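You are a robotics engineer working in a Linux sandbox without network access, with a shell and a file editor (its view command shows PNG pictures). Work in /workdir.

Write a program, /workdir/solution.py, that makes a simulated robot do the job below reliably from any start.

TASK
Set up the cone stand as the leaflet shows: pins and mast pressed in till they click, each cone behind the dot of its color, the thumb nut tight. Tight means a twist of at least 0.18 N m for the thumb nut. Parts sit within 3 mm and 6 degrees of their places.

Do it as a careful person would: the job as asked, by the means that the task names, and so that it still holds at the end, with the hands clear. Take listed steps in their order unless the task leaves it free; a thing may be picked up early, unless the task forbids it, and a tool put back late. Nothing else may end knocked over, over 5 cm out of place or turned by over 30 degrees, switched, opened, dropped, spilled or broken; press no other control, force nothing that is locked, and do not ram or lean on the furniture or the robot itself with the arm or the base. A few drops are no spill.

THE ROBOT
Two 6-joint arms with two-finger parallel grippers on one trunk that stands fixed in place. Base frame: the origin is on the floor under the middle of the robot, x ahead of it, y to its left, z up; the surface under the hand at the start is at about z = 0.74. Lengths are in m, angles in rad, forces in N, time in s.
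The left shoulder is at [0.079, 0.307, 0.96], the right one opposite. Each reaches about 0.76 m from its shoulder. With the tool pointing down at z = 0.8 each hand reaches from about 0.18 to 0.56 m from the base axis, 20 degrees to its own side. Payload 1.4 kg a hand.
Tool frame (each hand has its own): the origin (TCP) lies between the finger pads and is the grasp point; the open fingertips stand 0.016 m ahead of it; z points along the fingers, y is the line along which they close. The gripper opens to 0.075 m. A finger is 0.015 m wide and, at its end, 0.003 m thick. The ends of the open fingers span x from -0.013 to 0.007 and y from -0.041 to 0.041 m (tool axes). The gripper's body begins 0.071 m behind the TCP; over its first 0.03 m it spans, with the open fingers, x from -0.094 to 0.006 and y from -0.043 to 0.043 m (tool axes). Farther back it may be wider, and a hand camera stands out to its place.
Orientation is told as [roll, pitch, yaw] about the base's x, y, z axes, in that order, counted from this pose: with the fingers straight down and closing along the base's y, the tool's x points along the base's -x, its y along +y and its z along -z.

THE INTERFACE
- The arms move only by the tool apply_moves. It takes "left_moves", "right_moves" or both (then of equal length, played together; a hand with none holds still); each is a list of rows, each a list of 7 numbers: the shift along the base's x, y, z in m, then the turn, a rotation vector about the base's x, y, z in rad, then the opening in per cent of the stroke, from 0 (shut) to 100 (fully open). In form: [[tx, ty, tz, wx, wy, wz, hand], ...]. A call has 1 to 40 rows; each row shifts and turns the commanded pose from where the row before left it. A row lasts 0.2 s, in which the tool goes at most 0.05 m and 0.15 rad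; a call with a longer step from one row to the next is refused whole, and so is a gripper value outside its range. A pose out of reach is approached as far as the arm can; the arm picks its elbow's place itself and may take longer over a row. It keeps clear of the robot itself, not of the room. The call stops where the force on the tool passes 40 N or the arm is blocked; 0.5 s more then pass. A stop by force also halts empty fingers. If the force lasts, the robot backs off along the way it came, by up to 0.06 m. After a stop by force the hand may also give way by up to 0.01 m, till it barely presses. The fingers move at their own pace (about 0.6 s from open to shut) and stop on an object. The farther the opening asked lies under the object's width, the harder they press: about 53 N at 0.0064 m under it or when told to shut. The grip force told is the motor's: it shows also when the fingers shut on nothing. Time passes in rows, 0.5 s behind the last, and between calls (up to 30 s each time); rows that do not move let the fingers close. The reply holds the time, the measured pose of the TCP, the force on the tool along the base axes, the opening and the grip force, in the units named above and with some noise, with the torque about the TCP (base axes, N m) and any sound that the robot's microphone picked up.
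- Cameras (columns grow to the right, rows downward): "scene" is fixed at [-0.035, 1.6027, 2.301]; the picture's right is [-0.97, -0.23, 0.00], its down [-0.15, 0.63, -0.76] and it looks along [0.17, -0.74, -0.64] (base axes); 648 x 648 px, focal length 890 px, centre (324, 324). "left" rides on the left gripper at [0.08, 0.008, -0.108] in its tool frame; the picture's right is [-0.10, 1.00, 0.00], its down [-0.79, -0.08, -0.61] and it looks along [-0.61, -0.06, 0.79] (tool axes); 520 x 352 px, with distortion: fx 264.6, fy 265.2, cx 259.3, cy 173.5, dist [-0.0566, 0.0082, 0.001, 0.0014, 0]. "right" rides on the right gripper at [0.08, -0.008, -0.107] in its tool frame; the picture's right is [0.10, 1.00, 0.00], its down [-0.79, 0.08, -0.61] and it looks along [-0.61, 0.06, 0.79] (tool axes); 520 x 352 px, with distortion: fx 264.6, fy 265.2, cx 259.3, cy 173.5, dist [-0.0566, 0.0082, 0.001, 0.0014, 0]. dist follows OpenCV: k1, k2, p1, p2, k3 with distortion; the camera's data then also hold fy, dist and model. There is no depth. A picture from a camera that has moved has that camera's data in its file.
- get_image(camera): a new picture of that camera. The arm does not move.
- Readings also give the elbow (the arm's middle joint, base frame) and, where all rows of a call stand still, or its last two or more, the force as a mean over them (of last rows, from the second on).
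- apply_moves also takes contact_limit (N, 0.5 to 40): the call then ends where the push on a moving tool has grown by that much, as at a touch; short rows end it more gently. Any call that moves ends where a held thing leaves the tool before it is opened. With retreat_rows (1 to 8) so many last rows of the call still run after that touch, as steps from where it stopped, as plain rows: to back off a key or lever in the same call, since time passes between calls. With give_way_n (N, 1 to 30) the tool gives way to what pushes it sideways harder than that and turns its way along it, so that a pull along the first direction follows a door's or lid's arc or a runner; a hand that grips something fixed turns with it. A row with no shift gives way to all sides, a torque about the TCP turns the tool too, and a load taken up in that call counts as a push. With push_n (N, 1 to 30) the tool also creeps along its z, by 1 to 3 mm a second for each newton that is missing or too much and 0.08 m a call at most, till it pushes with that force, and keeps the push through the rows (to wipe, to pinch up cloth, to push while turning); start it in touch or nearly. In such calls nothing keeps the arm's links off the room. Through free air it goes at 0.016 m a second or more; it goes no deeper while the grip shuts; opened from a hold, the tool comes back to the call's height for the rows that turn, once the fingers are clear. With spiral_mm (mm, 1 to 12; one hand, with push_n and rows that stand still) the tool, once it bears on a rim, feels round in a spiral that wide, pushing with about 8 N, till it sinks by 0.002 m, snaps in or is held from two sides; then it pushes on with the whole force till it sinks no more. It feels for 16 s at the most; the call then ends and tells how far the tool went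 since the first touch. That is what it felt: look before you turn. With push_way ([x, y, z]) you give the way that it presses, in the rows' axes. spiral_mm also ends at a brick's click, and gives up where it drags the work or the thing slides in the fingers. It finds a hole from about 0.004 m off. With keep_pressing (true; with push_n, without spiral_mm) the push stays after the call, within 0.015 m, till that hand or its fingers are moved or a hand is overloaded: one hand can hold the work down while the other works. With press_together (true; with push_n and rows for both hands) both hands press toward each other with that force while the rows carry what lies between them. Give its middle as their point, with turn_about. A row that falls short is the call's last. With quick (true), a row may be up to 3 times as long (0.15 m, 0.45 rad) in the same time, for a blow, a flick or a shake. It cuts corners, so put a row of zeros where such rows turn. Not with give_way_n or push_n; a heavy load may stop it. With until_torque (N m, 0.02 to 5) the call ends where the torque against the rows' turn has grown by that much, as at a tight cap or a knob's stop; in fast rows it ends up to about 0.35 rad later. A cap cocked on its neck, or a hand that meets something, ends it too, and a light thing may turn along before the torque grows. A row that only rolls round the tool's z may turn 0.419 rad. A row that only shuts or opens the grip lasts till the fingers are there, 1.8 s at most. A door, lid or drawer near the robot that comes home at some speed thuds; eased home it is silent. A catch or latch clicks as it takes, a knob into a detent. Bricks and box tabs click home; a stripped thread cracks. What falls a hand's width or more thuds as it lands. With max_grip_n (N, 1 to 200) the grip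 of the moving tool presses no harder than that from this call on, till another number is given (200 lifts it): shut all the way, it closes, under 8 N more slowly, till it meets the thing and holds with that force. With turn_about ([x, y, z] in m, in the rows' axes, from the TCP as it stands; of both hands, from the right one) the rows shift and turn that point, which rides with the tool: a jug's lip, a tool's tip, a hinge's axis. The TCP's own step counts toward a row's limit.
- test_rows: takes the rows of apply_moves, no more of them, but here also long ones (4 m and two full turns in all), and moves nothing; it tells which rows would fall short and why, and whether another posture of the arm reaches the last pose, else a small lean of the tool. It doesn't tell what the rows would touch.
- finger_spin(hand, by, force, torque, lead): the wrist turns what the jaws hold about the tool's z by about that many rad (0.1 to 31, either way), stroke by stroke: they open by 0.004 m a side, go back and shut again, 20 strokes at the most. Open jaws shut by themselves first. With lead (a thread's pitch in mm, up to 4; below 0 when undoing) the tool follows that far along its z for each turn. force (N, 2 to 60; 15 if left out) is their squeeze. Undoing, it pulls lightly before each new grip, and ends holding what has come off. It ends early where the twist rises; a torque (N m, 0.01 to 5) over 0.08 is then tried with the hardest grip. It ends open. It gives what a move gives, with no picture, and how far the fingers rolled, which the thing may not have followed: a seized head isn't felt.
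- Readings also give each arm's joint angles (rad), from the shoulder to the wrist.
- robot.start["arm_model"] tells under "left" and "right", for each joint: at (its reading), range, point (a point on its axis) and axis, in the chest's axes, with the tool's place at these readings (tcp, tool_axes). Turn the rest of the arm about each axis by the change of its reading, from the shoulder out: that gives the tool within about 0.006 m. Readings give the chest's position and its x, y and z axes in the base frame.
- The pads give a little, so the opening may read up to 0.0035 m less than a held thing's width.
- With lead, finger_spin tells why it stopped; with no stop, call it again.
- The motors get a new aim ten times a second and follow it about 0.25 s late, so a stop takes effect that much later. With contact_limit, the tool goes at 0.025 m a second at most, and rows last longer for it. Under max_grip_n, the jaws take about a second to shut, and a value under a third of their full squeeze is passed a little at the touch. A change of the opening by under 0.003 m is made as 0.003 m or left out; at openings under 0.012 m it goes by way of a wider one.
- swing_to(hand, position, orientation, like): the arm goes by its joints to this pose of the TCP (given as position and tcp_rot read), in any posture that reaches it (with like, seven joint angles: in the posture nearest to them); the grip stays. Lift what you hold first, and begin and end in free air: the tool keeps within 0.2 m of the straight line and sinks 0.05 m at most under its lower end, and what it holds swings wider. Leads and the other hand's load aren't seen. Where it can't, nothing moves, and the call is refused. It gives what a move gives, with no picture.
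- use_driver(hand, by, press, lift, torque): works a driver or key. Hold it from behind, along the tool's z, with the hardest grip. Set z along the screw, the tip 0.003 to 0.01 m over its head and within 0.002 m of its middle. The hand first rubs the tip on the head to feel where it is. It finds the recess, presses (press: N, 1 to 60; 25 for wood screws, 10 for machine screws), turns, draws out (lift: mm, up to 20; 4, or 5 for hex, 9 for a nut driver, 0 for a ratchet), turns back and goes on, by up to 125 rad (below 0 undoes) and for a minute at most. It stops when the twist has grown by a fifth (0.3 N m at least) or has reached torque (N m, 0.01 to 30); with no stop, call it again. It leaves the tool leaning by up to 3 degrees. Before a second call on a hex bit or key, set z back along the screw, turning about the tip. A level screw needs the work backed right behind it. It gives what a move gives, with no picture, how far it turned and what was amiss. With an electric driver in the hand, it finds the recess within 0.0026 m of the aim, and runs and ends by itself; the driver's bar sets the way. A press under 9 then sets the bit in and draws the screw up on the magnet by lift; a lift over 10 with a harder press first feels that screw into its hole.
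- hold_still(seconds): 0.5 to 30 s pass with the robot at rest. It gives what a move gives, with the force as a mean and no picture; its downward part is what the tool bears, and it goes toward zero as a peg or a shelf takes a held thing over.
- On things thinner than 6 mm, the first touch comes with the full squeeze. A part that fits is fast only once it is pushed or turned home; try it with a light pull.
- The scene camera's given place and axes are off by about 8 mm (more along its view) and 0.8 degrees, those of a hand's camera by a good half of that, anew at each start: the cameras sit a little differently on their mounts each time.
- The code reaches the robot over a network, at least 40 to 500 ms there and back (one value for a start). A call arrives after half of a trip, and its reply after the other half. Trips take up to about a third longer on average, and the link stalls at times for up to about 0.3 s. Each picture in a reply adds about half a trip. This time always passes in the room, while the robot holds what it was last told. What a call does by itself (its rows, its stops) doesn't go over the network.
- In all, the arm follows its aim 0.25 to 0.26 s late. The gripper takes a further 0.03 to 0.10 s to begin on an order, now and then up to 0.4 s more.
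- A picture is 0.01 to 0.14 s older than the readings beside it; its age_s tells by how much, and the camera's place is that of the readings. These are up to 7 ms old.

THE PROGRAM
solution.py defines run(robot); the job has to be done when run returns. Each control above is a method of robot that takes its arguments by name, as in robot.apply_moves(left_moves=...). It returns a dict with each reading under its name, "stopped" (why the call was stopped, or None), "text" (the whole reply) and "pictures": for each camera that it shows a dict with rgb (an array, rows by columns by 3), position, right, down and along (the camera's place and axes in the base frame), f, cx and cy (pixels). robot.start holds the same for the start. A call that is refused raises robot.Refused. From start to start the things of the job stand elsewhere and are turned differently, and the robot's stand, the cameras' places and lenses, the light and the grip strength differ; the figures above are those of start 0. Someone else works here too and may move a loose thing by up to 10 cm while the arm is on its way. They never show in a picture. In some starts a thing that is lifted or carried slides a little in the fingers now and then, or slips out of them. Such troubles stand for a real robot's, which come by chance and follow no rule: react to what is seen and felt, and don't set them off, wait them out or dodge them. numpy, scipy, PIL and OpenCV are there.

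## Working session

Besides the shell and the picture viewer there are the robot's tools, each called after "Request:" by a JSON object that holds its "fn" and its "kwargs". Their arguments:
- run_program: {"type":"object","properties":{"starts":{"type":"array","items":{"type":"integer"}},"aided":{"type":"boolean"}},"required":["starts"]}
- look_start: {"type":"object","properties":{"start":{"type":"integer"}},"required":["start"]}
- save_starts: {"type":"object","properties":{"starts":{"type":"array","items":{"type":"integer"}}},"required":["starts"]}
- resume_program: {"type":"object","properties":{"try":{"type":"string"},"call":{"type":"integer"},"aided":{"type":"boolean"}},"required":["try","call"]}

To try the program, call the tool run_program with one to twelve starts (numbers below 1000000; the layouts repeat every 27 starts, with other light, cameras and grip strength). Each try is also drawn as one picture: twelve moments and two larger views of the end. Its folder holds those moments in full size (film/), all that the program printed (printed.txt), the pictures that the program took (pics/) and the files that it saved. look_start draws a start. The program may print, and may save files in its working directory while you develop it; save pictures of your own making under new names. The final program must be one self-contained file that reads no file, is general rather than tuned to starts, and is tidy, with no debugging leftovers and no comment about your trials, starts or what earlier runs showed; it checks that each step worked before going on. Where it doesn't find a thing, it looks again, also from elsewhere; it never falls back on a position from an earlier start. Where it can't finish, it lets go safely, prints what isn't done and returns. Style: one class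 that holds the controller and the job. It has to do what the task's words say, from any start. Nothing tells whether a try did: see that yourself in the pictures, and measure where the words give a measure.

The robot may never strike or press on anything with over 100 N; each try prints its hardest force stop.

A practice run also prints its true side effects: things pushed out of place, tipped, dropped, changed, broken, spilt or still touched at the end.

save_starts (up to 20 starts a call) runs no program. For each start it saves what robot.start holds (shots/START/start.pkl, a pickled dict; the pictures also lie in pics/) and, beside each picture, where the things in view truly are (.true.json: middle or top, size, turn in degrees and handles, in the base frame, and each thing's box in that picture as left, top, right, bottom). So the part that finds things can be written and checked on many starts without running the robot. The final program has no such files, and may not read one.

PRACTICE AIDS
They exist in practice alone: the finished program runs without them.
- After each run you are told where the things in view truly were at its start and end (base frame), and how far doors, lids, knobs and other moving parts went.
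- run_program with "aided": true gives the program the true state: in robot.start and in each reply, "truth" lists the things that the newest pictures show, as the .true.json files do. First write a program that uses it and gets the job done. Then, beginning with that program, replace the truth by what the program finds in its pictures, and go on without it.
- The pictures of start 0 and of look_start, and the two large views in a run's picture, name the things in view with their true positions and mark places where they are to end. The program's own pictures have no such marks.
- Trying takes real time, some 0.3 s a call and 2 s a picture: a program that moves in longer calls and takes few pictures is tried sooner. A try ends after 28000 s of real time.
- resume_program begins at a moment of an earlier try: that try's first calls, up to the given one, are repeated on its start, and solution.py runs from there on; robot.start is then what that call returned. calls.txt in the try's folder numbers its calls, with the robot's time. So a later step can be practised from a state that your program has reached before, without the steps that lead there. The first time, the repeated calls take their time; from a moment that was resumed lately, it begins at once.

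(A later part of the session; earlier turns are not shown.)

```bash
cd /workdir; python3 sm.py '032_*'
```

```text
== 032_start110
   pinL25@65:m5p1 pinL25@103:m4p1 pinL25@135:m5p1 pinL25@176:m5p1 holdL12@214:m4p1 holdR20@248:m4p1 holdL12@285:m4p1 holdL12@316:m4p1 coneR42@348:m1p0 
   !363 t730 (the cone has left the fingers) [fit_next, deliver, deliver, travel, follow, check_hold]
   
   !410 t828 (the cone is not found) [fit_next, find_lost]
   
   !453 t923 (the cone is not found) [fit_next, find_lost]
   
   !496 t1018 (the cone is not found) [fit_next, find_lost]
   
   !539 t1114 (the cone is not found) [fit_next, find_lost]
   
   !582 t1209 (the cone is not found) [fit_next, find_lost]
   
   !625 t1305 (the cone is not found) [fit_next, find_lost]
   
   !668 t1400 (the cone is not found) [fit_next, find_lost]
   end t 1400
== 032_start117
   sockL20@65:m0p0 pinL25@82:m4p1 pinL25@117:m5p1 pinL25@157:m5p1 pinL25@196:m4p1 holdL12@233:m4p1 holdL12@264:m4p1 holdL41@294:m4p1 holdR12@327:m4p1 coneR23@359:m4p1 coneR15@391:m4p1 coneR15@422:m4p1 coneR15@452:m4p1 mastL25@482:m6p1 barR5@538:m3p0>ground barR30@560:m8p2 nutL26@617:m5p1 nutR32@651:m0p0w60 end t 1471
== 032_start119
   pinL25@65:m9p3 pinL25@128:m4p1 pinL25@163:m5p1 pinL25@199:m4p1 holdL12@233:m5p1 holdR12@270:m4p1 holdL12@304:m4p1 holdR54@337:m0p0 
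   !345 t688 (the right arm was stopped (out of reach)) [fit_next, take, hold, grasp, grasp, slide, follow]
   holdR54@355:m0p0 
   !362 t735 (the right arm was stopped (out of reach)) [fit_next, take, hold, grasp, grasp, slide, follow]
   holdR50@372:m0p0 
   !376 t778 (there is no room to take the holder that way) [fit_next, take, hold, grasp, grasp, sight]
   holdR54@385:m0p0 
   !392 t820 (the right arm was stopped (out of reach)) [fit_next, take, hold, grasp, grasp, slide, follow]
   holdR54@402:m0p0 
   !409 t868 (the right arm was stopped (out of reach)) [fit_next, take, hold, grasp, grasp, slide, follow]
   holdR50@419:m0p0 
   !426 t914 (the right arm was stopped (out of reach)) [fit_next, take, hold, grasp, grasp, slide, follow]
   holdR50@436:m0p0 
   !442 t958 (there is no room to take the holder that way) [fit_next, take, hold, grasp, grasp, sight]
   holdL3@450:m0p0 
   !454 t997 (the left arm was stopped (out of reach)) [fit_next, take, hold, grasp, grasp, slide, follow]
   end t 997
== 032_start120
   holdL12@65:m3p0>ground sockL35@86:m0p0 pinL25@107:m7p2 pinL25@154:m7p1 pinL25@201:m4p1 pinL25@237:m6p1 holdL46@285:m4p1 holdL12@316:m4p1 holdL20@349:m4p1 holdL12@379:m4p1 coneR30@408:m4p1 coneR15@441:m5p1 coneR15@478:m4p1 coneR15@510:m4p1 mastL31@540:m5p1 barR35@592:m7p1 nutL26@654:m4p1 nutL32@685:m0p0w68 end t 1585
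== 032_start124
   pinL25@65:m7p1 pinL25@113:m5p1 pinL25@154:m4p1 pinL25@189:m4p1 holdL28@224:m4p1 holdL12@257:m4p1 holdL35@292:m4p1 holdL12@324:m4p1 coneR30@357:m4p1 coneR23@390:m4p1 coneR15@422:m4p1 coneR15@451:m4p1 mastL25@481:m5p1 barL40@527:m5p1 nutL26@573:m5p1w62 end t 1307
== 032_start126
   barR15@65:m3p0>ground holdR12@85:m0p0 
   !90 t163 (the holder has been moved) [fit_next, bring_base_near, take, hold, grasp, grasp, sight, check_surroundings]
   holdR12@104:m3p0>ground sockL28@127:m0p0 pinL25@151:m4p1 pinL25@186:m8p4 pinL25@246:m6p1 pinL25@288:m5p1 holdL28@329:m5p1 holdR12@364:m4p1 holdL12@395:m5p1 holdL12@433:m4p1 coneR36@464:m4p1 coneR23@497:m4p1 coneR15@526:m5p1 coneR15@560:m5p1 mastL25@595:m5p1 barL30@641:m5p1 nutL26@682:m5p1w60 end t 1442
== 032_start128
   holdL12@64:m3p0>ground sockR41@86:m0p0 pinL32@112:m5p1 pinL25@153:m4p1 pinL25@191:m4p1 pinL25@229:m4p1 holdL28@268:m4p1 holdL20@297:m4p1 holdL12@329:m4p1 holdL12@361:m4p1 coneR30@394:m4p1 coneR15@429:m4p1 coneR15@459:m4p1 coneR30@491:m4p1 mastL37@523:m5p1 barR35@570:m4p1 nutL32@607:m5p1w64 end t 1410
== 032_start130
   pinL25@65:m7p1 pinL25@113:m4p1 pinL25@148:m4p1 pinR25@184:m4p1 holdL12@222:m4p1 holdL12@256:m4p1 holdR12@291:m4p1 holdR3@325:m0p0 
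   !331 t660 (the holder does not show ahead of the fingers) [fit_next, take, hold, grasp, grasp]
   holdR3@340:m0p0 
   !346 t706 (the holder does not show ahead of the fingers) [fit_next, take, hold, grasp, grasp]
   holdR3@354:m0p0 
   !360 t749 (the holder does not show ahead of the fingers) [fit_next, take, hold, grasp, grasp]
   holdL41@369:m0p0 
   !378 t796 (the holder has left the fingers) [fit_next, take, slide, follow, check_hold]
   holdL3@392:m0p0 
   !397 t842 (the holder does not show ahead of the fingers) [fit_next, take, hold, grasp, grasp]
   holdL3@406:m0p0 
   !411 t879 (the holder does not show ahead of the fingers) [fit_next, take, hold, grasp, grasp]
   holdL3@420:m0p0 
   !425 t915 (the holder does not show ahead of the fingers) [fit_next, take, hold, grasp, grasp]
   holdL3@434:m0p0 
   !439 t950 (the holder does not show ahead of the fingers) [fit_next, take, hold, grasp, grasp]
   end t 950
== 032_start131
   sockL20@69:m0p0 pinL25@86:m5p1 pinL25@127:m5p1 pinL25@167:m5p1 pinL25@213:m5p1 holdL12@253:m4p1 holdL12@285:m4p1 holdL35@316:m5p1 holdL12@351:m4p1 coneR36@385:m5p1 coneR23@423:m4p1 coneR15@455:m4p1 coneR15@485:m4p1 mastL31@518:m4p1 barR30@560:m5p1 nutL26@600:m4p1w63 end t 1356
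== 032_start132
   pinL32@65:m5p1 pinL25@106:m6p1 pinL25@152:m6p1 pinL25@199:m5p1 holdL20@242:m4p1 holdL12@276:m4p1 holdR12@310:m5p1 holdR12@347:m4p1 coneR30@379:m5p1 coneR23@416:m5p1 coneR15@452:m4p1 coneR15@482:m5p1 mastL43@515:m4p1 barR30@556:m5p1 nutL44@602:m5p1 nutR38@637:m0p0w110 end t 1572
== 032_start133
   holdL12@65:m3p0>ground holdR12@85:m3p0>ground sockR20@108:m0p0 pinL25@128:m5p1 pinL25@171:m5p1 pinL25@210:m5p1 pinR32@250:m4p1 holdL35@286:m4p1 holdL12@318:m5p1 holdL3@354:m5p1 holdR12@390:m4p1 coneR15@424:m4p1 coneR15@455:m5p1 coneR15@488:m4p1 coneR15@519:m4p1 mastL37@549:m7p2 mastR10@611:m0p0 barR23@629:m5p1 nutL38@671:m6p2 nutR20@714:m0p0w58 end t 1686
== 032_start134
   pinL25@65:m4p1 pinR18@102:m0p0 pinL25@122:m5p1 pinL25@168:m5p1 pinL25@210:m4p1 holdL3@243:m4p1 holdL12@272:m0p0 
   !278 t588 (the holder has been moved) [fit_next, take, hold, grasp, grasp, sight, check_surroundings]
   holdL12@291:m4p1 holdR12@325:m4p1 holdR54@357:m1p0 
   !370 t782 (there is no place to put the holder down) [fit_next, spare_place]
   
   !377 t803 (there is no place to put the holder down) [fit_next, spare_place]
   
   !383 t816 (there is no place to put the holder down) [fit_next, spare_place]
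   
   !389 t828 (there is no place to put the holder down) [fit_next, spare_place]
   
   !395 t841 (there is no place to put the holder down) [fit_next, spare_place]
   
   !401 t853 (there is no place to put the holder down) [fit_next, spare_place]
   
   !407 t865 (there is no place to put the holder down) [fit_next, spare_place]
   
   !413 t878 (there is no place to put the holder down) [fit_next, spare_place]
   
   !413 t878 (there is no place to put the holder down) [let_go, spare_place]
   end t 878
```

```bash
cd /workdir; cat src/a_geo.py src/f_plan.py
```

```text
"""Sets up the cone stand: pins, holders, cones, mast, guide bar and thumb nut.

The arms' readings are off by millimetres and degrees, so the hand cameras do the measuring.
Each camera is first tied to its fingers, then both arms are calibrated on the stand's base, and
every part is found by fitting its outline to the edges in a picture.  Poses are 4 x 4 matrices.
"""
import copy
import functools
import itertools
import math
import re
from types import SimpleNamespace as Record

import cv2
import numpy as np
from scipy.linalg import block_diag
from scipy.ndimage import distance_transform_edt
from scipy.spatial.transform import Rotation

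MM = 0.001
DEG = math.pi / 180
UP = np.array([0.0, 0.0, 1.0])
TABLE, TRAY, RIM = 0.74, 0.748, 0.755   # heights of the table, a tray's floor and its rim

# ------------------------------------------------------------------------------------ poses


def turn(vector):
    """Rotation matrix of a rotation vector."""
    return cv2.Rodrigues(np.asarray(vector, float))[0]


def turn_of(matrix):
    """Rotation vector of a rotation matrix."""
    return Rotation.from_matrix(matrix[:3, :3]).as_rotvec()


def pose(position=(0, 0, 0), rotation=np.eye(3)):
    result = np.eye(4)
    result[:3, :3], result[:3, 3] = rotation, position
    return result


def shift(x=0.0, y=0.0, z=0.0):
    return pose((x, y, z))


def spin(angle):
    return pose(rotation=turn(UP * angle))


def on_table(x, y, yaw):
    return shift(x, y, TABLE) @ spin(yaw)


def nudge(step):
    """Pose of a six-vector: a shift and a rotation vector."""
    return pose(step[:3], turn(step[3:]))


def gap(start, end):
    """The six-vector that leads from one pose to another, in the first one's axes."""
    between = inverse(start) @ end
    return np.r_[between[:3, 3], turn_of(between)]


def inverse(frame):
    return pose(-frame[:3, 3] @ frame[:3, :3], frame[:3, :3].T)


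def carry(frame, points):
    return np.asarray(points) @ frame[:3, :3].T + frame[:3, 3]


def place_of(frame):
    return frame[:3, 3]


def heading(frame):
    return math.atan2(frame[1, 0], frame[0, 0])


def tilt_of(frame):
    return math.acos(min(1.0, frame[2, 2]))


def wrap(angle, period=2 * math.pi):
    return (angle + period / 2) % period - period / 2


def norm(vectors):
    return np.linalg.norm(vectors, axis=-1)


def unit(vectors):
    return vectors / (norm(vectors)[..., None] + 1e-12)


def skew(v):
    return np.array([[0, -v[2], v[1]], [v[2], 0, -v[0]], [-v[1], v[0], 0]])


def transport(frame):
    """Matrix that turns a six-vector in a frame's axes into one in its parent's axes."""
    rotation = frame[:3, :3]
    return np.block([[rotation, skew(frame[:3, 3]) @ rotation], [np.zeros((3, 3)), rotation]])


def spread(*sigmas):
    return np.diag(np.square(sigmas))


FINGERS_DOWN = np.diag([-1.0, 1.0, -1.0])


def hand_pose(position, yaw, lean):
    """Tool pose that faces along yaw, with the fingers leaning forward from straight down."""
    return pose(position, turn(UP * yaw) @ turn([0, -lean, 0]) @ FINGERS_DOWN)


# -------------------------------------------------------------------------------------- arm

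SHOULDER_OUT, UPPER_ARM, FOREARM, WRIST = 0.02, 0.264, (0.245, 0.06), 0.074
WRIST_TO_TOOL = np.array([0.044, 0.0, 0.1663])
TOOL_AXES = np.array([[0, 0, 1.0], [0, 1, 0], [-1, 0, 0]])
JOINT_LOW = np.array([-2.0, -1.535, 0.035, -1.535, 0.035, -2.059])
JOINT_HIGH = np.array([2.0, 2.059, 3.054, 1.535, 3.106, 2.059])
JOINT_LAG = np.array([6, 13, 10, 10, 10, 8]) * 1e-3   # how far friction keeps each joint behind
JOINT_STIFFNESS = np.array([80, 80, 80, 10, 10, 10.0])
# An arm's errors, and how large they may be: the joints' offsets, three joints' sag under the arm's
# weight, the tool's six-vector and the shoulder's shift.
ARM_ERRORS = np.r_[15, 20, 12, 50, 40, 50, 3, 3, 3, 2, 1, 3, 8, 4, 12, 30, 30, 30] * 1e-3


def shoulder(side):
    """Where the first joint's axis is; side is 1 for the right arm and -1 for the left."""
    return np.array([0.06, -0.3 * side, 0.96])


def rest_pose(side):
    return hand_pose((0.24, -0.45 * side, 1.03), -0.6 * side, 20 * DEG)


def forward(side, q):
    """Tool pose, joint places and joint axes for six joint angles."""
    first = turn((0, 0, side * q[0]))
    upper = first @ turn((0, q[1], 0))
    fore = upper @ turn((0, q[2] - math.pi / 2, 0))
    wrist = fore @ turn((0, q[3], 0))
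    swung = wrist @ turn((0, 0, side * (math.pi / 2 - q[4])))
    tool = swung @ turn((side * q[5], 0, 0)) @ TOOL_AXES
    places = np.cumsum([shoulder(side), SHOULDER_OUT * first[:, 0], UPPER_ARM * upper[:, 2],
                        fore @ (FOREARM[0], 0, FOREARM[1]), WRIST * wrist[:, 0], 0 * UP], axis=0)
    axes = np.array([side * UP, *[first[:, 1]] * 3, -side * wrist[:, 2], side * swung[:, 0]])
    return pose(places[5] + tool @ WRIST_TO_TOOL, tool), places, axes


def backward(side, tool):
    """Joint angles for a tool pose, or None if it is too far."""
    wrist = carry(tool, -WRIST_TO_TOOL) - shoulder(side)
    swing = math.atan2(wrist[1], wrist[0])
    m = turn((0, 0, -swing)) @ tool[:3, :3] @ TOOL_AXES.T
    pitch = math.atan2(-m[2, 0], m[0, 0])
    out = math.hypot(wrist[0], wrist[1]) - SHOULDER_OUT - WRIST * math.cos(pitch)
    up = wrist[2] + WRIST * math.sin(pitch)
    fore = math.hypot(*FOREARM)
    cosine = (out * out + up * up - UPPER_ARM ** 2 - fore ** 2) / (2 * UPPER_ARM * fore)
    if abs(cosine) > 1:
        return None
    bend = math.acos(cosine)
    q2 = math.atan2(out, up) - math.atan2(fore * math.sin(bend), UPPER_ARM + fore * cosine)
    q3 = bend + math.atan2(FOREARM[1], FOREARM[0])
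    return np.array([side * swing, q2, q3, pitch - q2 - q3 + math.pi / 2,
                     math.pi / 2 - side * math.asin(max(-1.0, min(1.0, m[1, 0]))),
                     side * math.atan2(-m[1, 2], m[1, 1])])


def joint_room(q):
    """How far the joints are from their ends and the elbow from being stretched."""
    if q is None:
        return -1.0
    return min((q - JOINT_LOW).min(), (JOINT_HIGH - q).min(), (q[2] - 0.4) / 3)


def lead_for(side, q, point, force):
    """How far the command must lead the soft joints for them to put a force on a point."""
    _, places, axes = forward(side, q)
    return (np.cross(point - places, force) * axes).sum(1) / JOINT_STIFFNESS


def weight_torques(q):
    """Rough torque of the arm's own weight on the shoulder, elbow and wrist."""
    fore = q[1] + q[2] - math.pi / 2
    wrist = 1.6 * math.cos(fore + q[3])
    elbow = wrist + 4.5 * math.cos(fore - 0.24)
    return np.array([elbow + 7.6 * math.sin(q[1]), elbow, wrist])


def joint_errors(errors, q):
    """True minus read joint angles."""
    return errors[:6] + np.r_[0, errors[6:9] * weight_torques(q), 0, 0]


def true_tool(side, errors, q):
    return pose(errors[15:]) @ forward(side, q + joint_errors(errors, q))[0] @ nudge(errors[9:15])


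def arm_doubt(side):
    """The covariance of an arm's errors, given that straight ahead they move the TCP by little."""
    tool = hand_pose(shoulder(side) + (0.3, 0, -0.08), 0, 0)
    q = backward(side, tool)
    slopes = np.array([place_of(true_tool(side, 1e-5 * axis, q) - tool) for axis in np.eye(18)]) / 1e-5
    return np.linalg.inv(spread(*1 / ARM_ERRORS) + slopes @ slopes.T / (3 * MM) ** 2)


def read_joints(side, errors, tool):
    """The joint readings at which the tool truly has this pose, or None."""
    true = backward(side, pose(-errors[15:]) @ tool @ inverse(nudge(errors[9:15])))
    if true is None:
        return None
    return true - joint_errors(errors, true - errors[:6])


# -------------------------------------------------------------------------------- clearance

FINGER_BALLS = 24


@functools.lru_cache(64)
def hand_balls(opening):
    """Balls (x, y, z, radius) in the tool frame that fill the fingers, gripper and camera."""
    finger = [(4, 1.5, 13, 3), (-4, 1.5, 13, 3), (3, 3, 0, 4), (-12, 3, 0, 4), (2, 5, -15, 6),
              (-25, 5, -15, 6), (-2, 9, -35, 10), (-22, 9, -35, 10), (-40, 7, -35, 8),
              (-6, 14, -58, 15), (-32, 14, -58, 15), (-58, 12, -58, 14)]
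    balls = [(x, s * (y + opening / MM / 2), z, r) for x, y, z, r in finger for s in (-1, 1)]
    balls += [(x, y, -85, 20) for x in (-12, -44, -76) for y in (-28, 0, 28)]
    balls += [(-44, 0, -125, 35), (-44, 0, -165, 38), (-95, 0, -165, 35)]
    balls += [(x, 0, -118, 9) for x in (0, 20, 40, 60)] + [(88, 0, -118, 19)]
    return np.array(balls) * MM


def block(frame, half_x, half_y, radius, low, high):
    """An upright obstacle with a rounded rectangle as its footprint."""
    return [*frame[:2, 3], heading(frame), half_x, half_y, radius, low, high]


def floor(height):
    return block(shift(0.6), 0.45, 1.2, 0.0, 0.6, height)


def clearance(balls, blocks):
    """Least distance from any of the balls to any of the blocks."""
    x, y, yaw, half_x, half_y, radius, low, high = np.asarray(blocks).T
    dx, dy, z = balls[:, :1] - x, balls[:, 1:2] - y, balls[:, 2:3]
    along = np.maximum(abs(dx * np.cos(yaw) + dy * np.sin(yaw)) - half_x, 0)
    across = np.maximum(abs(dy * np.cos(yaw) - dx * np.sin(yaw)) - half_y, 0)
    beside, above = np.hypot(along, across) - radius, np.maximum(low - z, z - high)
    outside = np.hypot(np.maximum(beside, 0), np.maximum(above, 0))
    return (outside + np.minimum(np.maximum(beside, above), 0) - balls[:, 3:]).min()


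def apart(balls, others):
    """Least distance between two sets of balls."""
    return (norm(balls[:, None, :3] - others[:, :3]) - balls[:, 3:] - others[:, 3]).min()


def limb_balls(side, q):
    """Balls along the forearm and the hand, as wide as the robot keeps its arms apart."""
    flange, places, _ = forward(side, q)
    line = [*np.linspace(places[2], places[3], 7), *np.linspace(places[4], carry(flange, (-0.044, 0, -0.09)), 4)]
    return np.c_[line, np.full(len(line), 0.075)]

    # ---- planning a grasp

    def grasp_pose(self, part, way):
        """The tool's pose for taking a part.

        A way gives the hand's azimuth in the part's frame, its lean, its roll, the share of the part's
        tilt that it follows, and how far past the part's middle it grips.
        """
        spec, tipped = GRIPS[part.kind], np.cross(UP, part.frame[:3, 2])
        level = turn(-unit(tipped) * tilt_of(part.frame) * (1 - way.follow * (tilt_of(part.frame) > 5 * DEG)))
        frame = pose(carry(part.frame @ spin(way.azimuth), (way.past, 0, spec.height)), level @ part.frame[:3, :3])
        tool = (frame @ spin(way.azimuth) @ pose(rotation=turn((way.roll, 0, 0)))
                @ hand_pose((0, 0, 0), 0, way.lean) @ shift(z=-spec.ahead))
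        tips = balls_at(tool, hand_balls(spec.wide)[:FINGER_BALLS])
        return pose(frame[:3, 2] * max(0.0, TABLE + 2 * MM - (tips[:, 2] - tips[:, 3]).min())) @ tool

    def ease(self, hand, tools, opening, others, own, least=None):
        """Up to 1: how much room the joints and the hand have at all of some poses; 0 if too little.

        Only the gripper's body has to keep clear of the blocks called own.
        """
        poses, least = [], least or self.least
        for tool in tools:
            poses.append(self.joints(hand, tool))
            if joint_room(poses[-1]) < 0.25 * least:
                return 0.0
        worst = 1.0
        for q in poses:
            balls = self.balls(hand, q, opening, False)
            worst = min(worst, joint_room(q) / 0.2, clearance(balls, others) / 0.015,
                        clearance(balls[FINGER_BALLS:], own) / 0.015)
            if balls[0, 0] < 0.33:    # the robot keeps off its own body by its readings
                worst = min(worst, clearance(balls_at(forward(hand.side, q)[0], hand_balls(opening)), TRUNK) / 0.015 - 0.33)
            if worst < least:
                return 0.0
        return worst * (1 - 0.04 * abs(poses[0][5]) - 0.1 * abs(poses[0][4] - math.pi / 2))

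    def surroundings(self, part, place=None):
        """The blocks of other things, and those of a part and of what it sits in or goes into."""
        parent = part.parent if place is None else place.parent
        spot = (part.frame if place is None else place_frame(place))[:2, 3]
        near = [p for p in self.parts if p is part or p.frame is not None and parent is not None and (
            p is self.base is parent or p.kind != 'rack' and norm(p.frame[:2, 3] - spot) < 0.01)]
        own = [piece for p in near if p is not part or place is None for piece in blocks_of(p)]
        return np.array(self.blocks(near)), np.array([floor(TRAY - 0.004)] + self.rims + own)

    def taking(self, hand, part, way, others, own, least=None):
        """The ease of a grasp; it is less near a tray's rim, out of the camera's sight, or like one that failed."""
        spec, tool = GRIPS[part.kind], self.grasp_pose(part, way)
        tools = [tool, shift(z=spec.lift) @ tool, tool @ shift(z=-0.045), tool @ shift(z=-0.09)]
        ease = self.ease(hand, tools, spec.wide, others, own, least)
        if ease == 0:
            return ease
        if tool[2, 3] < RIM + 0.04:
            tips = np.vstack([balls_at(tool, hand_balls(width)[:FINGER_BALLS]) for width in (spec.wide, spec.width)])
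            ease *= np.clip(0.6 + clearance(tips, self.rims) / 0.01, 0.25, 1)
        for start, loss in ((tools[2], 0.8), (tools[3], 0.4)) if tool[0, 3] < 0.3 else ():
            if clearance(np.linspace([*place_of(start @ hand.mount), 0], [*place_of(tool), 0], 16), TRUNK) < 0.003:
                ease *= loss
        misses = [gap(failed, tool) for other, failed in self.failures if other is hand]
        return ease * 0.3 ** sum(norm(miss[:3]) < 0.02 and norm(miss[3:]) < 12 * DEG for miss in misses)

    def styles(self, part, fetching):
        """Each hand's name with each lean and offset that it may hold a part with."""
        grips = [(lean, 0) for lean in GRIPS[part.kind].leans] + FETCHING.get(part.kind, []) * fetching
        return [(hand.name, *grip) for hand in self.hands for grip in grips]

    def takings(self, part, fetching=False):
        """For each style: the ease of the best way to take a part, and that way."""
        spec, blocks, found = GRIPS[part.kind], self.surroundings(part), {}
        fits = [(1, 0)] + [(0.5, 0), (0, 0)] * (tilt_of(part.frame) > 5 * DEG)
        fits += [(1, roll) for roll in (-9, 9, -17, 17) + (-24, 24) * fetching if part.parent is None]
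        for name, lean, past in self.styles(part, fetching):
            hand, best = self.hands[name == 'right'], (0.0, None)
            for follow, roll in fits:
                worth = 1 - (abs(roll) + (1 - follow) * tilt_of(part.frame) / DEG) / 30
                for azimuth in spec.azimuths if worth > best[0] else ():
                    way = Record(azimuth=azimuth * DEG, lean=lean * DEG, follow=follow, roll=roll * DEG, past=past * MM)
                    best = max(best, (worth * self.taking(hand, part, way, *blocks), way), key=lambda pair: pair[0])
            found[name, lean, past] = best
        return found

    def settings(self, hand, part, grip, place):
        """The ease of setting a part down at a place, for each turn about the place's z."""
        spec, blocks, eases = GRIPS[part.kind], self.surroundings(part, place), {}
        for angle in spec.turns:
            tool = place_frame(place) @ spin(angle * DEG) @ inverse(grip)
            tools = [tool, shift(z=place.entry + HOVER) @ tool, tool @ shift(z=-0.05)]
            eases[angle] = self.ease(hand, tools, spec.width + 0.014, *blocks)
        return eases

    @staticmethod
    def widest_stroke(eases):
        """The longest run of turns (degrees, lowest and highest) that are all easy."""
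        runs = [list(run) for easy, run in itertools.groupby(range(-360, 360, 15), lambda a: eases[a % 360] > 0.35)
                if easy]
        longest = max(runs, key=len, default=[0])
        return longest[0], longest[-1]

    def leavings(self, part, place, styles):
        """For each style: the ease of the best way to set a part down at a place."""
        return {(name, *grip): max(self.settings(self.hands[name == 'right'], part, plain_grip(part, *grip), place).values())
                for name, *grip in styles}

    def softness(self, hand, tool, point):
        """How far the command has to lead for each newton that a point is pressed down with."""
        q = self.joints_for(hand, tool)
        pressing = q + lead_for(hand.side, q, point, -UP)
        return norm(place_of(forward(hand.side, pressing)[0]) - place_of(forward(hand.side, q)[0]))

    def firm_plan(self, part):
        """The grasp of a part in its place that presses it best, or turns it farthest at a stroke."""
        plans = []
        for (name, lean, _), (ease, way) in self.takings(part).items():
            hand = self.hands[name == 'right']
            if ease > 0 and part is self.nut:
                low, high = self.widest_stroke(self.settings(hand, part, plain_grip(part, lean), part.place))
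                middle = Record(azimuth=(low + high) / 2 * DEG, lean=lean * DEG, follow=1, roll=0, past=0)
                way = middle if self.taking(hand, part, middle, *self.surroundings(part)) else way
                ease = min(ease, 0.5) * min(high - low, 165) / 165 * (1 - 0.012 * lean)
            elif ease > 0:
                ease = min(ease, 0.5) * MM / self.softness(hand, self.grasp_pose(part, way), place_of(part.frame))
            plans.append(Record(part=part, hand=hand, way=way, ease=ease))
        best = max(plans, key=lambda plan: plan.ease)
        if best.ease == 0:
            raise RuntimeError(f'there is no way to fasten the {part.kind}')
        return best

    def pair_up(self, part, place, takings, leavings):
        """The best plan that takes a part to a place; its ease is 0 if there is none."""
        def ease(style):
            _, lean, past = style
            worth = (1 - 0.012 * abs(lean - GRIPS[part.kind].leans[0])) * (0.85 - 0.003 * abs(past) if past else 1)
            return min(takings[style][0], leavings.get(style, 0)) * worth

        style = max(takings, key=ease)
        return Record(part=part, place=place, hand=self.hands[style[0] == 'right'], way=takings[style][1], ease=ease(style))

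    def next_plan(self, parts, places):
        """Shares places out among parts and chooses what to do first: far places before near ones."""
        takings = [self.takings(part) for part in parts]
        leavings = [self.leavings(parts[0], place, takings[0]) for place in places]
        table = [[self.pair_up(part, place, taking, leaving) for place, leaving in zip(places, leavings)]
                 for part, taking in zip(parts, takings)]
        choices = [[row[k] for row, k in zip(table, order)] for order in itertools.permutations(range(len(places)))]
        plans = max((plans for plans in choices if all(p.part.colour == p.place.colour for p in plans)),
                    key=lambda plans: sum(math.log(plan.ease + 0.01) for plan in plans))
        return max(plans, key=lambda plan: (
            min(plan.ease, 0.4), round(norm(place_of(place_frame(plan.place)) - shoulder(plan.hand.side)), 2),
            plan.ease))

    def spare_places(self, part, keep_out=()):
        """Places on free, level ground where a part can be set down, the best first."""
        half_x, half_y, radius = np.array(SHAPES[part.kind][0][:3]) * MM
        reach = [int(size / CELL) * 2 + 1 for size in (half_x + radius + 0.008, 0.8 * half_y + radius + 0.008)]
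        blocks, spots = np.array(self.clutter + self.part_blocks([part]) + list(keep_out)), []
        for ground, height in ((self.bare, TABLE), (self.tray, TRAY)):
            level = cv2.erode(np.uint8(ground), np.ones(reach, np.uint8))[::3, ::3] > 0
            for x, y in CELLS[::3, ::3][level]:
                away = math.hypot(x - 0.06, abs(y) - 0.3)
                if 0.24 < away < 0.55:
                    room = clearance(balls_at(shift(x, y, height), BALLS[part.kind]), blocks)
                    if room > 0.012:
                        spots.append((abs(away - 0.36) + 0.25 * abs(y) + 0.2 * norm(part.frame[:2, 3] - (x, y))
                                      - 4 * min(room, 0.045), x, y, height))
        chosen = []
        for _, *spot in sorted(spots):
            if len(chosen) < 20 and all(norm(np.subtract(spot, other)) > 0.045 for other in chosen):
                chosen.append(spot)
        return [new_place(part.kind, None, shift(*spot)) for spot in chosen]

    def spare_place(self, part):
        """Where a held part can be put down for now."""
        for place in self.spare_places(part):
            if max(self.settings(part.hand, part, part.grip, place).values()) > 0:
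                return place
        raise RuntimeError(f'there is no place to put the {part.kind} down')

    def spare_plan(self, part, places, keep_out=()):
        """A plan that sets a part down on the ground, from where it can reach one of its places; or None."""
        takings = {style: taking for style, taking in self.takings(part, True).items() if taking[0] > 0}
        onward = [self.leavings(part, place, self.styles(part, False)) for place in places]
        origin, best = part.frame, None
        for place in self.spare_places(part, keep_out) if takings and part.kind not in RACK_SEATS else ():
            plan = self.pair_up(part, place, takings, self.leavings(part, place, takings))
            if plan.ease > (best.ease if best else 0) and places:
                part.frame = place.seat
                again = self.takings(part)
                plan.ease = min(plan.ease, max(self.pair_up(part, None, again, leaving).ease for leaving in onward))
                part.frame = origin
            if best is None or plan.ease > best.ease:
                best = plan
            if best.ease > 0.55:
                break
        return best if best and best.ease > 0 else None

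    def clearing_plan(self, part):
        """A plan that takes away what keeps the hands from a part, or None.  The mast waits in its socket."""
        near = [other for other in self.parts if other is not part and other.kind in ORDER[1:] and not other.place
                and other.moves < 3 and norm(other.frame[:2, 3] - part.frame[:2, 3]) < 0.25]
        for other in sorted(near, key=lambda other: norm(other.frame[:2, 3] - part.frame[:2, 3])):
            frame, other.frame = other.frame, None
            helps = any(ease for ease, _ in self.takings(part, True).values())
            other.frame = frame
            if helps:
                plan = (self.next_plan([other], self.free_places('mast')) if other is self.mast
                        else self.spare_plan(other, [], [block(part.frame, 0, 0, 0.14, TABLE, TABLE + 0.1)]))
                if plan and plan.ease > 0:
                    return plan
        return None

    def best_move(self, parts, places):
        """The plan for the next of some parts, or for a move that makes it easier."""
        plan = self.next_plan(parts, places)
        if plan.ease < 0.35 and plan.part.moves < 2 or plan.ease == 0 and plan.part.moves < 4:
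            spare = self.spare_plan(plan.part, [place for place in places if place.colour == plan.part.colour])
            if spare and spare.ease > 1.4 * plan.ease:
                return spare
        return plan if plan.ease > 0 else self.clearing_plan(plan.part) or plan
```

```bash
cd /workdir; cat src/c_parts.py
```

```text
# ------------------------------------------------------------------------------------ parts
# A part's frame lies in the middle of its underside, with z up; the bar runs along its y.

# The stacked convex pieces of each kind: half x, half y, lower and upper radius, low, high (mm).
SHAPES = {'pin': [(0, 0, 4, 4, 0, 12), (0, 0, 6, 6, 12, 79), (0, 0, 6, 4, 79, 82)],
          'mast': [(6, 6, 0, 0, 0, 169), (0, 0, 2.8, 2.8, 169, 190)],
          'holder': [(0, 0, 26.5, 26.5, 0, 3.7), (0, 0, 21.2, 17.6, 3.7, 30)],
          'cone': [(0, 0, 27.3, 20.4, 9, 75), (0, 0, 14.3, 14.3, 75, 86)],
          'bar': [(11, 122, 0, 0, 0, 16)],
          'nut': [(0, 0, 11.8, 11.8, 0, 15)],
          'rack': [(15, 115, 0, 0, 0, 16)],
          'block': [(20, 20, 0, 0, 0, 30)],
          'base': [(66, 146, 0, 0, 0, 21)],
          'socket': [(15, 15, 0, 0, 0, 24)]}
# Circles on a kind's top: y, radius (mm) and shade.
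RINGS = {'pin': [(0, 4, -1)], 'holder': [(0, 6.7, 1)], 'cone': [(0, 11.9, 1)], 'nut': [(0, 3.5, 1), (0, 11.85, 0)],
         'bar': [(y, 5, -1) for y in (-108, -36, 36, 108)] + [(0, 3.3, 1)],
         'rack': [(y, 4.4, 1) for y in (-90, -30, 30, 90)]}
SHADES = {'holder': 1, 'nut': 1}
SUNK = {('pin', 'rack'): 11.9, ('pin', 'base'): 11.9, ('mast', 'rack'): 30, ('mast', 'base'): 24}
RACK_SEATS = {'pin': [shift(0, y, 0.004) for y in (0.09, 0.03, -0.03, -0.09)], 'mast': [shift(0.08, 0.03)]}


def piece_corners(half_x, half_y, lower, upper, low, high):
    count = 32 if lower else 4
    angles = (np.arange(count) + 0.5) * 2 * math.pi / count
    out = np.c_[np.cos(angles), np.sin(angles)]
    return np.vstack([np.c_[np.sign(out) * (half_x, half_y) + radius * out, np.full(count, z)]
                      for radius, z in ((lower, low), (upper, high))]) * MM


def creases(piece, eye, spacing):
    """The edges between two faces of a box that both show well from an eye."""
    middle, half = piece.mean(0), np.ptp(piece, axis=0) / 2
    corner, beyond = middle + np.sign(eye - middle) * half, abs(eye - middle) - half
    rows = []
    for along, one, two in ((0, 1, 2), (1, 0, 2), (2, 0, 1)):
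        if min(beyond[one] * half[two], beyond[two] * half[one]) > 0.75 * spacing * norm(corner - eye):
            end = corner - 2 * (corner - middle) * np.eye(3)[along]
            rows.append(line(corner, end, int(norm(np.cross(end - corner, unit(corner + end - 2 * eye))) / spacing)))
    return rows


def silhouette(kind):
    """The outline of a kind as seen from an eye: its rings, and its pieces' rims and creases."""
    pieces = [piece_corners(*piece) for piece in SHAPES[kind]]
    if kind == 'nut':    # it is wider between its chamfers
        pieces = [np.vstack(pieces + [piece_corners(0, 0, 12.6, 12.6, 1.2, 13.8)])]
    top = SHAPES[kind][-1][-1] * MM

    def outline(eye):
        ahead = unit(UP * top / 2 - eye)
        across = unit(np.cross(ahead, (0.123, 0.456, 0.789)))
        spacing = norm(UP * top / 2 - eye) / 130

        def flat(points):
            return (points - eye) @ np.c_[np.cross(ahead, across), across] / np.maximum(
                (points - eye) @ ahead, 1e-3)[:, None]

        rims = [piece[cv2.convexHull(np.float32(100 * flat(piece)), returnPoints=False)[:, 0]]
                for piece in pieces]
        rings = [(np.array([0, y * MM, top]), radius * MM, shade) for y, radius, shade in RINGS.get(kind, ())
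                 if eye[2] - top > 0.15 * norm(eye)]
        rows = [arc(centre, radius, int(5 * radius / spacing) + 1, shade) for centre, radius, shade in rings]
        rows += [row for piece in pieces if len(piece) == 8 for row in creases(piece, eye, spacing)]
        for rim in rims:
            edges = np.roll(rim, -1, 0) - rim
            lengths = norm(np.cross(edges, unit(rim - eye)))
            ends = np.cumsum(lengths)
            at = np.arange(spacing / 2, ends[-1], spacing)
            index = np.searchsorted(ends, at)
            points = rim[index] + edges[index] * (1 - (ends[index] - at) / lengths[index])[:, None]
            free = np.minimum(ends[index] - at, at - ends[index] + lengths[index]) > (
                0.5 * spacing * (len(rim) < 9))
            for centre, radius, _ in rings:
                free &= norm(points - centre) > 1.05 * radius
            for other in rims:
                if other is not rim:
                    walls = unit(np.cross(other - eye, np.roll(other, -1, 0) - eye))
                    free &= ((points - eye) @ walls.T).max(1) > 0.4 * spacing
            rows.append(np.c_[points, unit(edges[index]), np.full(len(at), SHADES.get(kind, 0))][free])
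        return np.vstack(rows)

    return outline


def filling(kind):
    """Balls (x, y, z, radius) that fill a kind."""
    balls = []
    for half_x, half_y, radius, _, low, high in SHAPES[kind]:
        size = min(half_x + radius, (high - low) / 2, 12)
        inner = piece_corners(max(half_x - size, 0), 0, max(radius - size, 1e-3), 0, 0, 0)[:32:4] / MM
        balls += [(x, y + along, z, size) for x, y, _ in np.unique(inner.round(1) + 0.0, axis=0)
                  for along in np.linspace(-1, 1, 1 + half_y // 10) * max(half_y - size, 0)
                  for z in np.linspace(low + size, high - size, max(1, int((high - low) / size / 1.5)))]
    return np.array(balls) * MM


OUTLINES = {kind: silhouette(kind) for kind in SHAPES}
HULLS = {kind: np.vstack([piece_corners(*piece) for piece in SHAPES[kind]]) for kind in SHAPES}
BALLS = {kind: filling(kind) for kind in SHAPES}


class Part:
    """A thing of the job.  It lies loose, sits in a parent or is held by a hand."""

    def __init__(self, kind, colour=None, parent=None, seat=None):
        self.kind, self.colour, self.done = kind, colour, False
        self.frame, self.last = None, (0.4, 0.0, TABLE)    # no frame: it is lost
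        self.parent, self.seat = parent, seat              # seat: its pose in the parent's frame
        self.place, self.moves, self.refits = None, 0, 0   # place: the one that it has gone into
        self.hand, self.grip = None, None                  # grip: its pose in the tool's frame
        self.hold, self.doubt = None, None                 # the grip without the arm's error, its covariance
        self.holds = []                                    # the first grip, with and without being squared


def outline_of(part, sunk=None):
    """A part's outline without what is sunk in its parent."""
    sunk = SUNK.get((part.kind, part.parent and part.parent.kind), -1) * MM if sunk is None else sunk
    return lambda eye: (lambda rows: rows[rows[:, 2] >= sunk])(OUTLINES[part.kind](eye))


def balls_at(frame, balls):
    return np.c_[carry(frame, balls[:, :3]), balls[:, 3]]


def blocks_of(part):
    if tilt_of(part.frame) > 40 * DEG:
        return [block(shift(x, y), 0, 0, radius, z - radius, z + radius)
                for x, y, z, radius in balls_at(part.frame, BALLS[part.kind])]
    blocks = []
    for half_x, half_y, radius, _, low, high in np.array(SHAPES[part.kind]) * MM:
        middle = part.frame @ shift(z=(low + high) / 2)
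        rise = (high - low) / 2 + abs(middle[2, :2]) @ (half_x + radius, half_y + radius)
        blocks.append(block(middle, half_x, half_y, radius, middle[2, 3] - rise, middle[2, 3] + rise))
    return blocks


# ---------------------------------------------------------------------------------- finding

# Against the base's cream: log of red and of blue over green, tolerance, least and most green.
TINTS = {'dark': (-0.04, 0.12, 0.2, 0.0, 0.42), 'wood': (0.27, -0.12, 0.18, 0.1, 0.62),
         'teal': (-0.75, 0.1, 0.35, 0.2, 1.2), 'yellow': (0.24, -1.15, 0.55, 0.2, 1.0),
         'green': (-0.67, -0.44, 0.33, 0.15, 0.9), 'red': (1.15, 0.1, 0.6, 0.05, 0.6),
         'blue': (-0.58, 0.6, 0.33, 0.1, 0.7)}
# For each kind: its tint, and the height, half x, half y and radius of its middle section (mm).
SECTIONS = {'holder': ('dark', 14, 0, 0, 20), 'nut': ('dark', 11, 0, 0, 11), 'cone': (None, 35, 0, 0, 22),
            'bar': ('teal', 15, 9, 120, 0), 'rack': ('wood', 16, 13, 113, 0)}
TRAY_HALF, CELL = 0.13, 0.004
CELLS = np.stack(np.meshgrid(np.arange(0.1, 0.86, CELL), np.arange(-0.76, 0.76, CELL), indexing='ij'), -1)


def tint_mask(shot, tint):
    red, blue, tolerance, least, most = TINTS[tint]
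    r, g, b = np.moveaxis((shot.smooth + 1) / shot.hand.cream, 2, 0)
    near = np.hypot(np.log(r / g) - red, np.log(b / g) - blue) < tolerance
    return np.float32(near & (g > least) & (g < most))


def best_patches(layer, half_x, half_y, radius, yaws, count):
    """Poses on the table, best first, where a map of the cells shows a rounded rectangle."""
    size = int((math.hypot(half_x, half_y) + radius) / CELL) + 6
    x, y = np.mgrid[-size:size + 1, -size:size + 1] * CELL
    scores = []
    for yaw in yaws:
        out = np.hypot(np.maximum(abs(x * math.cos(yaw) + y * math.sin(yaw)) - half_x, 0),
                       np.maximum(abs(y * math.cos(yaw) - x * math.sin(yaw)) - half_y, 0)) - radius
        inside, around = out <= 0, (out > 2 * CELL) & (out < 5 * CELL)
        scores.append(cv2.filter2D(np.float32(layer), -1, inside / inside.sum() - 0.6 * around / around.sum()))
    best, frames = np.max(scores, 0), []
    while len(frames) < count and best.max() > 0.25:
        i, j = np.unravel_index(best.argmax(), best.shape)
        frames.append(shift(*CELLS[i, j], TABLE + 4 * MM) @ spin(yaws[np.argmax([s[i, j] for s in scores])]))
        best[norm(CELLS - CELLS[i, j]) < 1.5 * (half_x + radius)] = 0
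    return frames


def likely_places(views, kind, tint, count):
    """Upright poses, best first, where the views agree on a patch of the tint of the kind's size."""
    height, half_x, half_y, radius = np.array(SECTIONS[kind][1:]) * MM
    points = np.dstack([CELLS, np.full(CELLS.shape[:2], TABLE + height)])
    votes, sights = 0, 0
    for shot, hidden in views:
        pixels = project(shot, points)
        weight = in_view(shot, pixels, hidden) / norm(points - place_of(shot.camera)) ** 2
        votes, sights = votes + weight * sample(tint_mask(shot, tint), pixels), sights + weight
    return best_patches(votes / (sights + 0.3), half_x, half_y, radius, np.arange(-90, 90, 4 if half_y else 180) * DEG, count)


def sight_of(shot, hidden, outline, frame):
    """How well an outline at a pose shows in a shot: its visible points times their share."""
    if carry(inverse(shot.camera), place_of(frame))[2] < 0.02:
        return 0.0
    seen = in_view(shot, trace(shot, frame, outline)[1], hidden)
    return seen.sum() * seen.mean()


def match(view, outline, frame, offsets, doubt):
    """Fits an outline in a view, starting at the best of the shifted poses."""
    start = best_shift([view], [frame], outline, offsets)
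    return fit_outline(view, outline, start, doubt, (5, 4, 3, 2, 2))


def fuse(fits):
    """One pose from fits in several shots, whose cameras are each a little off."""
    fits = sorted(fits, key=lambda fit: -fit.share)
    best, information, pull = fits[0], 0, 0
    for fit in fits:
        if fit.share >= 0.7 * best.share and norm(gap(best.frame, fit.frame)[:3]) < 0.02:
            lever = transport(inverse(fit.frame) @ fit.shot.camera)
            weight = np.linalg.inv(4 * fit.doubt + lever @ spread(*[0.002] * 3, *[0.01] * 3) @ lever.T)
            information, pull = information + weight, pull + weight @ gap(best.frame, fit.frame)
    return Record(frame=best.frame @ nudge(np.linalg.solve(information, pull)),
                  share=np.mean([fit.share for fit in fits[:2]]))


def ground_colours(views):
    """The ground's brightness and warmth in each cell, as logarithms."""
    points = np.dstack([CELLS, np.full(CELLS.shape[:2], TRAY)])
    layers = []
    for shot, hidden in views:
        pixels = project(shot, points)
        red, green, blue = np.moveaxis(np.log((sample(shot.smooth, pixels) + 1) / shot.hand.cream), 2, 0)
        layers.append(np.ma.array([green, red - blue], mask=[~in_view(shot, pixels, hidden)] * 2))
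    middle = np.ma.median(np.ma.stack(layers), 0)
    nearest = tuple(distance_transform_edt(np.ma.getmaskarray(middle[0]), return_indices=True)[1])
    return np.dstack([cv2.medianBlur(np.float32(layer.data[nearest]), 5) for layer in middle])


def ground_map(colours, base):
    """The trays' poses and, for each cell, whether it is bare table and whether it is in a tray."""
    around = carry(base, frame_lines(0 * UP, 0.095, 0.16, (20, 10))[:, :3])
    light, warmth = np.moveaxis(colours - np.median(on_map(colours, around), 0), 2, 0)
    trays = best_patches(warmth < -0.18, TRAY_HALF, TRAY_HALF, 0, np.arange(-30, 31) * DEG, 2)
    points = np.dstack([CELLS, np.zeros(CELLS.shape[:2])])
    out = np.min([np.ones(light.shape)] + [abs(carry(inverse(tray), points)[..., :2]).max(-1) - TRAY_HALF
                                           for tray in trays], 0)
    alike, steps = np.exp(-(light / 0.4) ** 2 - (warmth / 0.1) ** 2), []
    for slope in np.linspace(-0.2, 0.2, 41):
        depth = CELLS[..., 0] + slope * CELLS[..., 1]
        for edge in np.arange(0.13, base[0, 3] - 0.04, CELL):
            band = (abs(depth - edge) < 4 * CELL) & (abs(CELLS[..., 1]) < 0.5) & (out > 0.01)
            steps.append(((alike[band] - 0.4) @ np.sign(depth[band] - edge), slope, edge))
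    _, slope, edge = max(steps)
    bare = (abs(warmth) < 0.075) & (CELLS[..., 0] + slope * CELLS[..., 1] > edge) & (out > 0.008)
    return trays, bare, out < 0


def rim_blocks(tray):
    return [block(tray @ spin(k * math.pi / 2) @ shift(TRAY_HALF + 2 * MM), 2 * MM, TRAY_HALF, 0, TABLE, RIM)
            for k in range(4)]


def on_map(layer, points):
    index = np.clip(np.round((points[:, :2] - CELLS[0, 0]) / CELL), 0, np.array(layer.shape[:2]) - 1).astype(int)
    return layer[index[:, 0], index[:, 1]]


def clutter_blocks(known, behind):
    """Blocks along the rims of whatever hides the ground behind a line, such as the leaflet."""
    unknown = cv2.morphologyEx(np.uint8(~known), cv2.MORPH_OPEN, np.ones((9, 9), np.uint8))
    inner = cv2.erode(unknown, np.ones((7, 7), np.uint8))
    rim = (inner > cv2.erode(inner, np.ones((13, 13), np.uint8))) & (CELLS[..., 0] > behind)
    return [block(shift(x, y), 0, 0, 0.02, TABLE, TABLE + 0.17) for x, y in CELLS[::6, ::6][rim[::6, ::6]]
            if math.hypot(x - 0.06, abs(y) - 0.3) < 0.8]


# ----------------------------------------------------------------------------------- grasps

def grip_spec(height, ahead, width, wide, lift, force, weight, leans, azimuths=range(0, 360, 15), turns=None):
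    """How a kind is held.

    The pads' middle lies at a height on it and ahead of the TCP; the fingers open wide, close to
    its width and lift it (all in mm).  The first of the leans is the best.  The hand may face along
    the azimuths in its frame, and it fits its place at the turns (all in degrees).
    """
    return Record(height=height * MM, ahead=ahead * MM, width=width * MM, wide=wide * MM, lift=lift * MM,
                  force=force, weight=weight, leans=leans, azimuths=azimuths, turns=turns or azimuths)


GRIPS = {'pin': grip_spec(62, 0, 11.5, 38, 24, 60, 0.1, (25, 18, 32, 38, 44, 50)),
         'holder': grip_spec(27, 0, 39, 54, 25, 30, 0.15, (12, 3, 20, 28, 35, 41, 46)),
         'cone': grip_spec(66, 0, 45, 66, 25, 20, 0.3, (15, 5, 23, 30, 36, 42, 48)),
         'mast': grip_spec(140, 0, 11.5, 38, 44, 60, 0.55, (18, 10, 25, 31, 37, 43, 49), range(0, 360, 90)),
         'bar': grip_spec(12, 9, 22, 36, 30, 40, 0.3, (15, 5, 23, 30, 35, 40, 44), (90, 270), (0, 180)),
         'nut': grip_spec(11.5, 9, 25, 42, 30, 28, 0.05, (20, 12, 26, 32, 38, 44)),
         'socket': grip_spec(17, 4, 30, 56, 0, 50, 0.0, (20, 10, 28, 35, 41, 47), (0,))}
# Further grips, good only for fetching a part from where it is hard to reach: the lean (degrees), and how
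# far past the part's middle the pads lie (mm).
FETCHING = {'holder': [(41, -9), (46, -9), (50, -9), (54, -9)], 'cone': [(54, 0), (54, -9), (62, -9)],
            'bar': [(-8, 0), *itertools.product((-8, 5, 20, 35), (-90, -45, 45, 90))], 'nut': [(48, 0)]}
HOVER = 0.012
# Where a part is tried, one after the other, against where it should fit: x, y and yaw on a widening spiral.
PECKS = [np.array([0.6 * MM * k ** 0.5 * math.cos(2.4 * k), 0.6 * MM * k ** 0.5 * math.sin(2.4 * k),
                   2.5 * DEG * math.sin(1.1 * k)]) for k in (0, 0, *range(19))]


def plain_grip(part, lean, past=0):
    """An upright part's pose in the frame of a tool that holds it with a lean (degrees), past its middle (mm)."""
    spec = GRIPS[part.kind]
    return inverse(spin(spec.azimuths[0] * DEG) @ hand_pose((past * MM, 0, spec.height), 0, lean * DEG)
                   @ shift(z=-spec.ahead))


def between_pads(part, grip):
    """A part's pose in the tool's frame after the closing pads have squared and centred it."""
    height = shift(z=GRIPS[part.kind].height)
    point, up = carry(grip, place_of(height)) * (1, 0, 1), unit(grip[:3, 2] * (1, 0, 1))
    across = unit(np.cross(up, grip[:3, 0]))
    if SHAPES[part.kind][0][0]:
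        across = max((0, 1, 0), (0, -1, 0), np.cross(up, (0, 1, 0)), np.cross(up, (0, -1, 0)), key=across.dot)
    return pose(point, np.c_[np.cross(across, up), across, up]) @ inverse(height)


def new_place(kind, parent, seat, entry=0, free=0, deep=0, lookouts=0, slack=3, colour=None):
    """Where a part goes: a seat in its parent's frame, or in the robot's for no parent.

    Counted from its seat up, the part first meets its counterpart at entry, stops sliding freely at
    free, and is safely in below deep.  The other hand watches from so many lookouts while it is
    lined up to within the slack (all in mm).
    """
    return Record(kind=kind, parent=parent, seat=seat, entry=entry * MM, free=free * MM, deep=deep * MM,
                  lookouts=lookouts, slack=slack * MM, colour=colour)


def place_frame(place):
    return place.seat if place.parent is None else place.parent.frame @ place.seat
```

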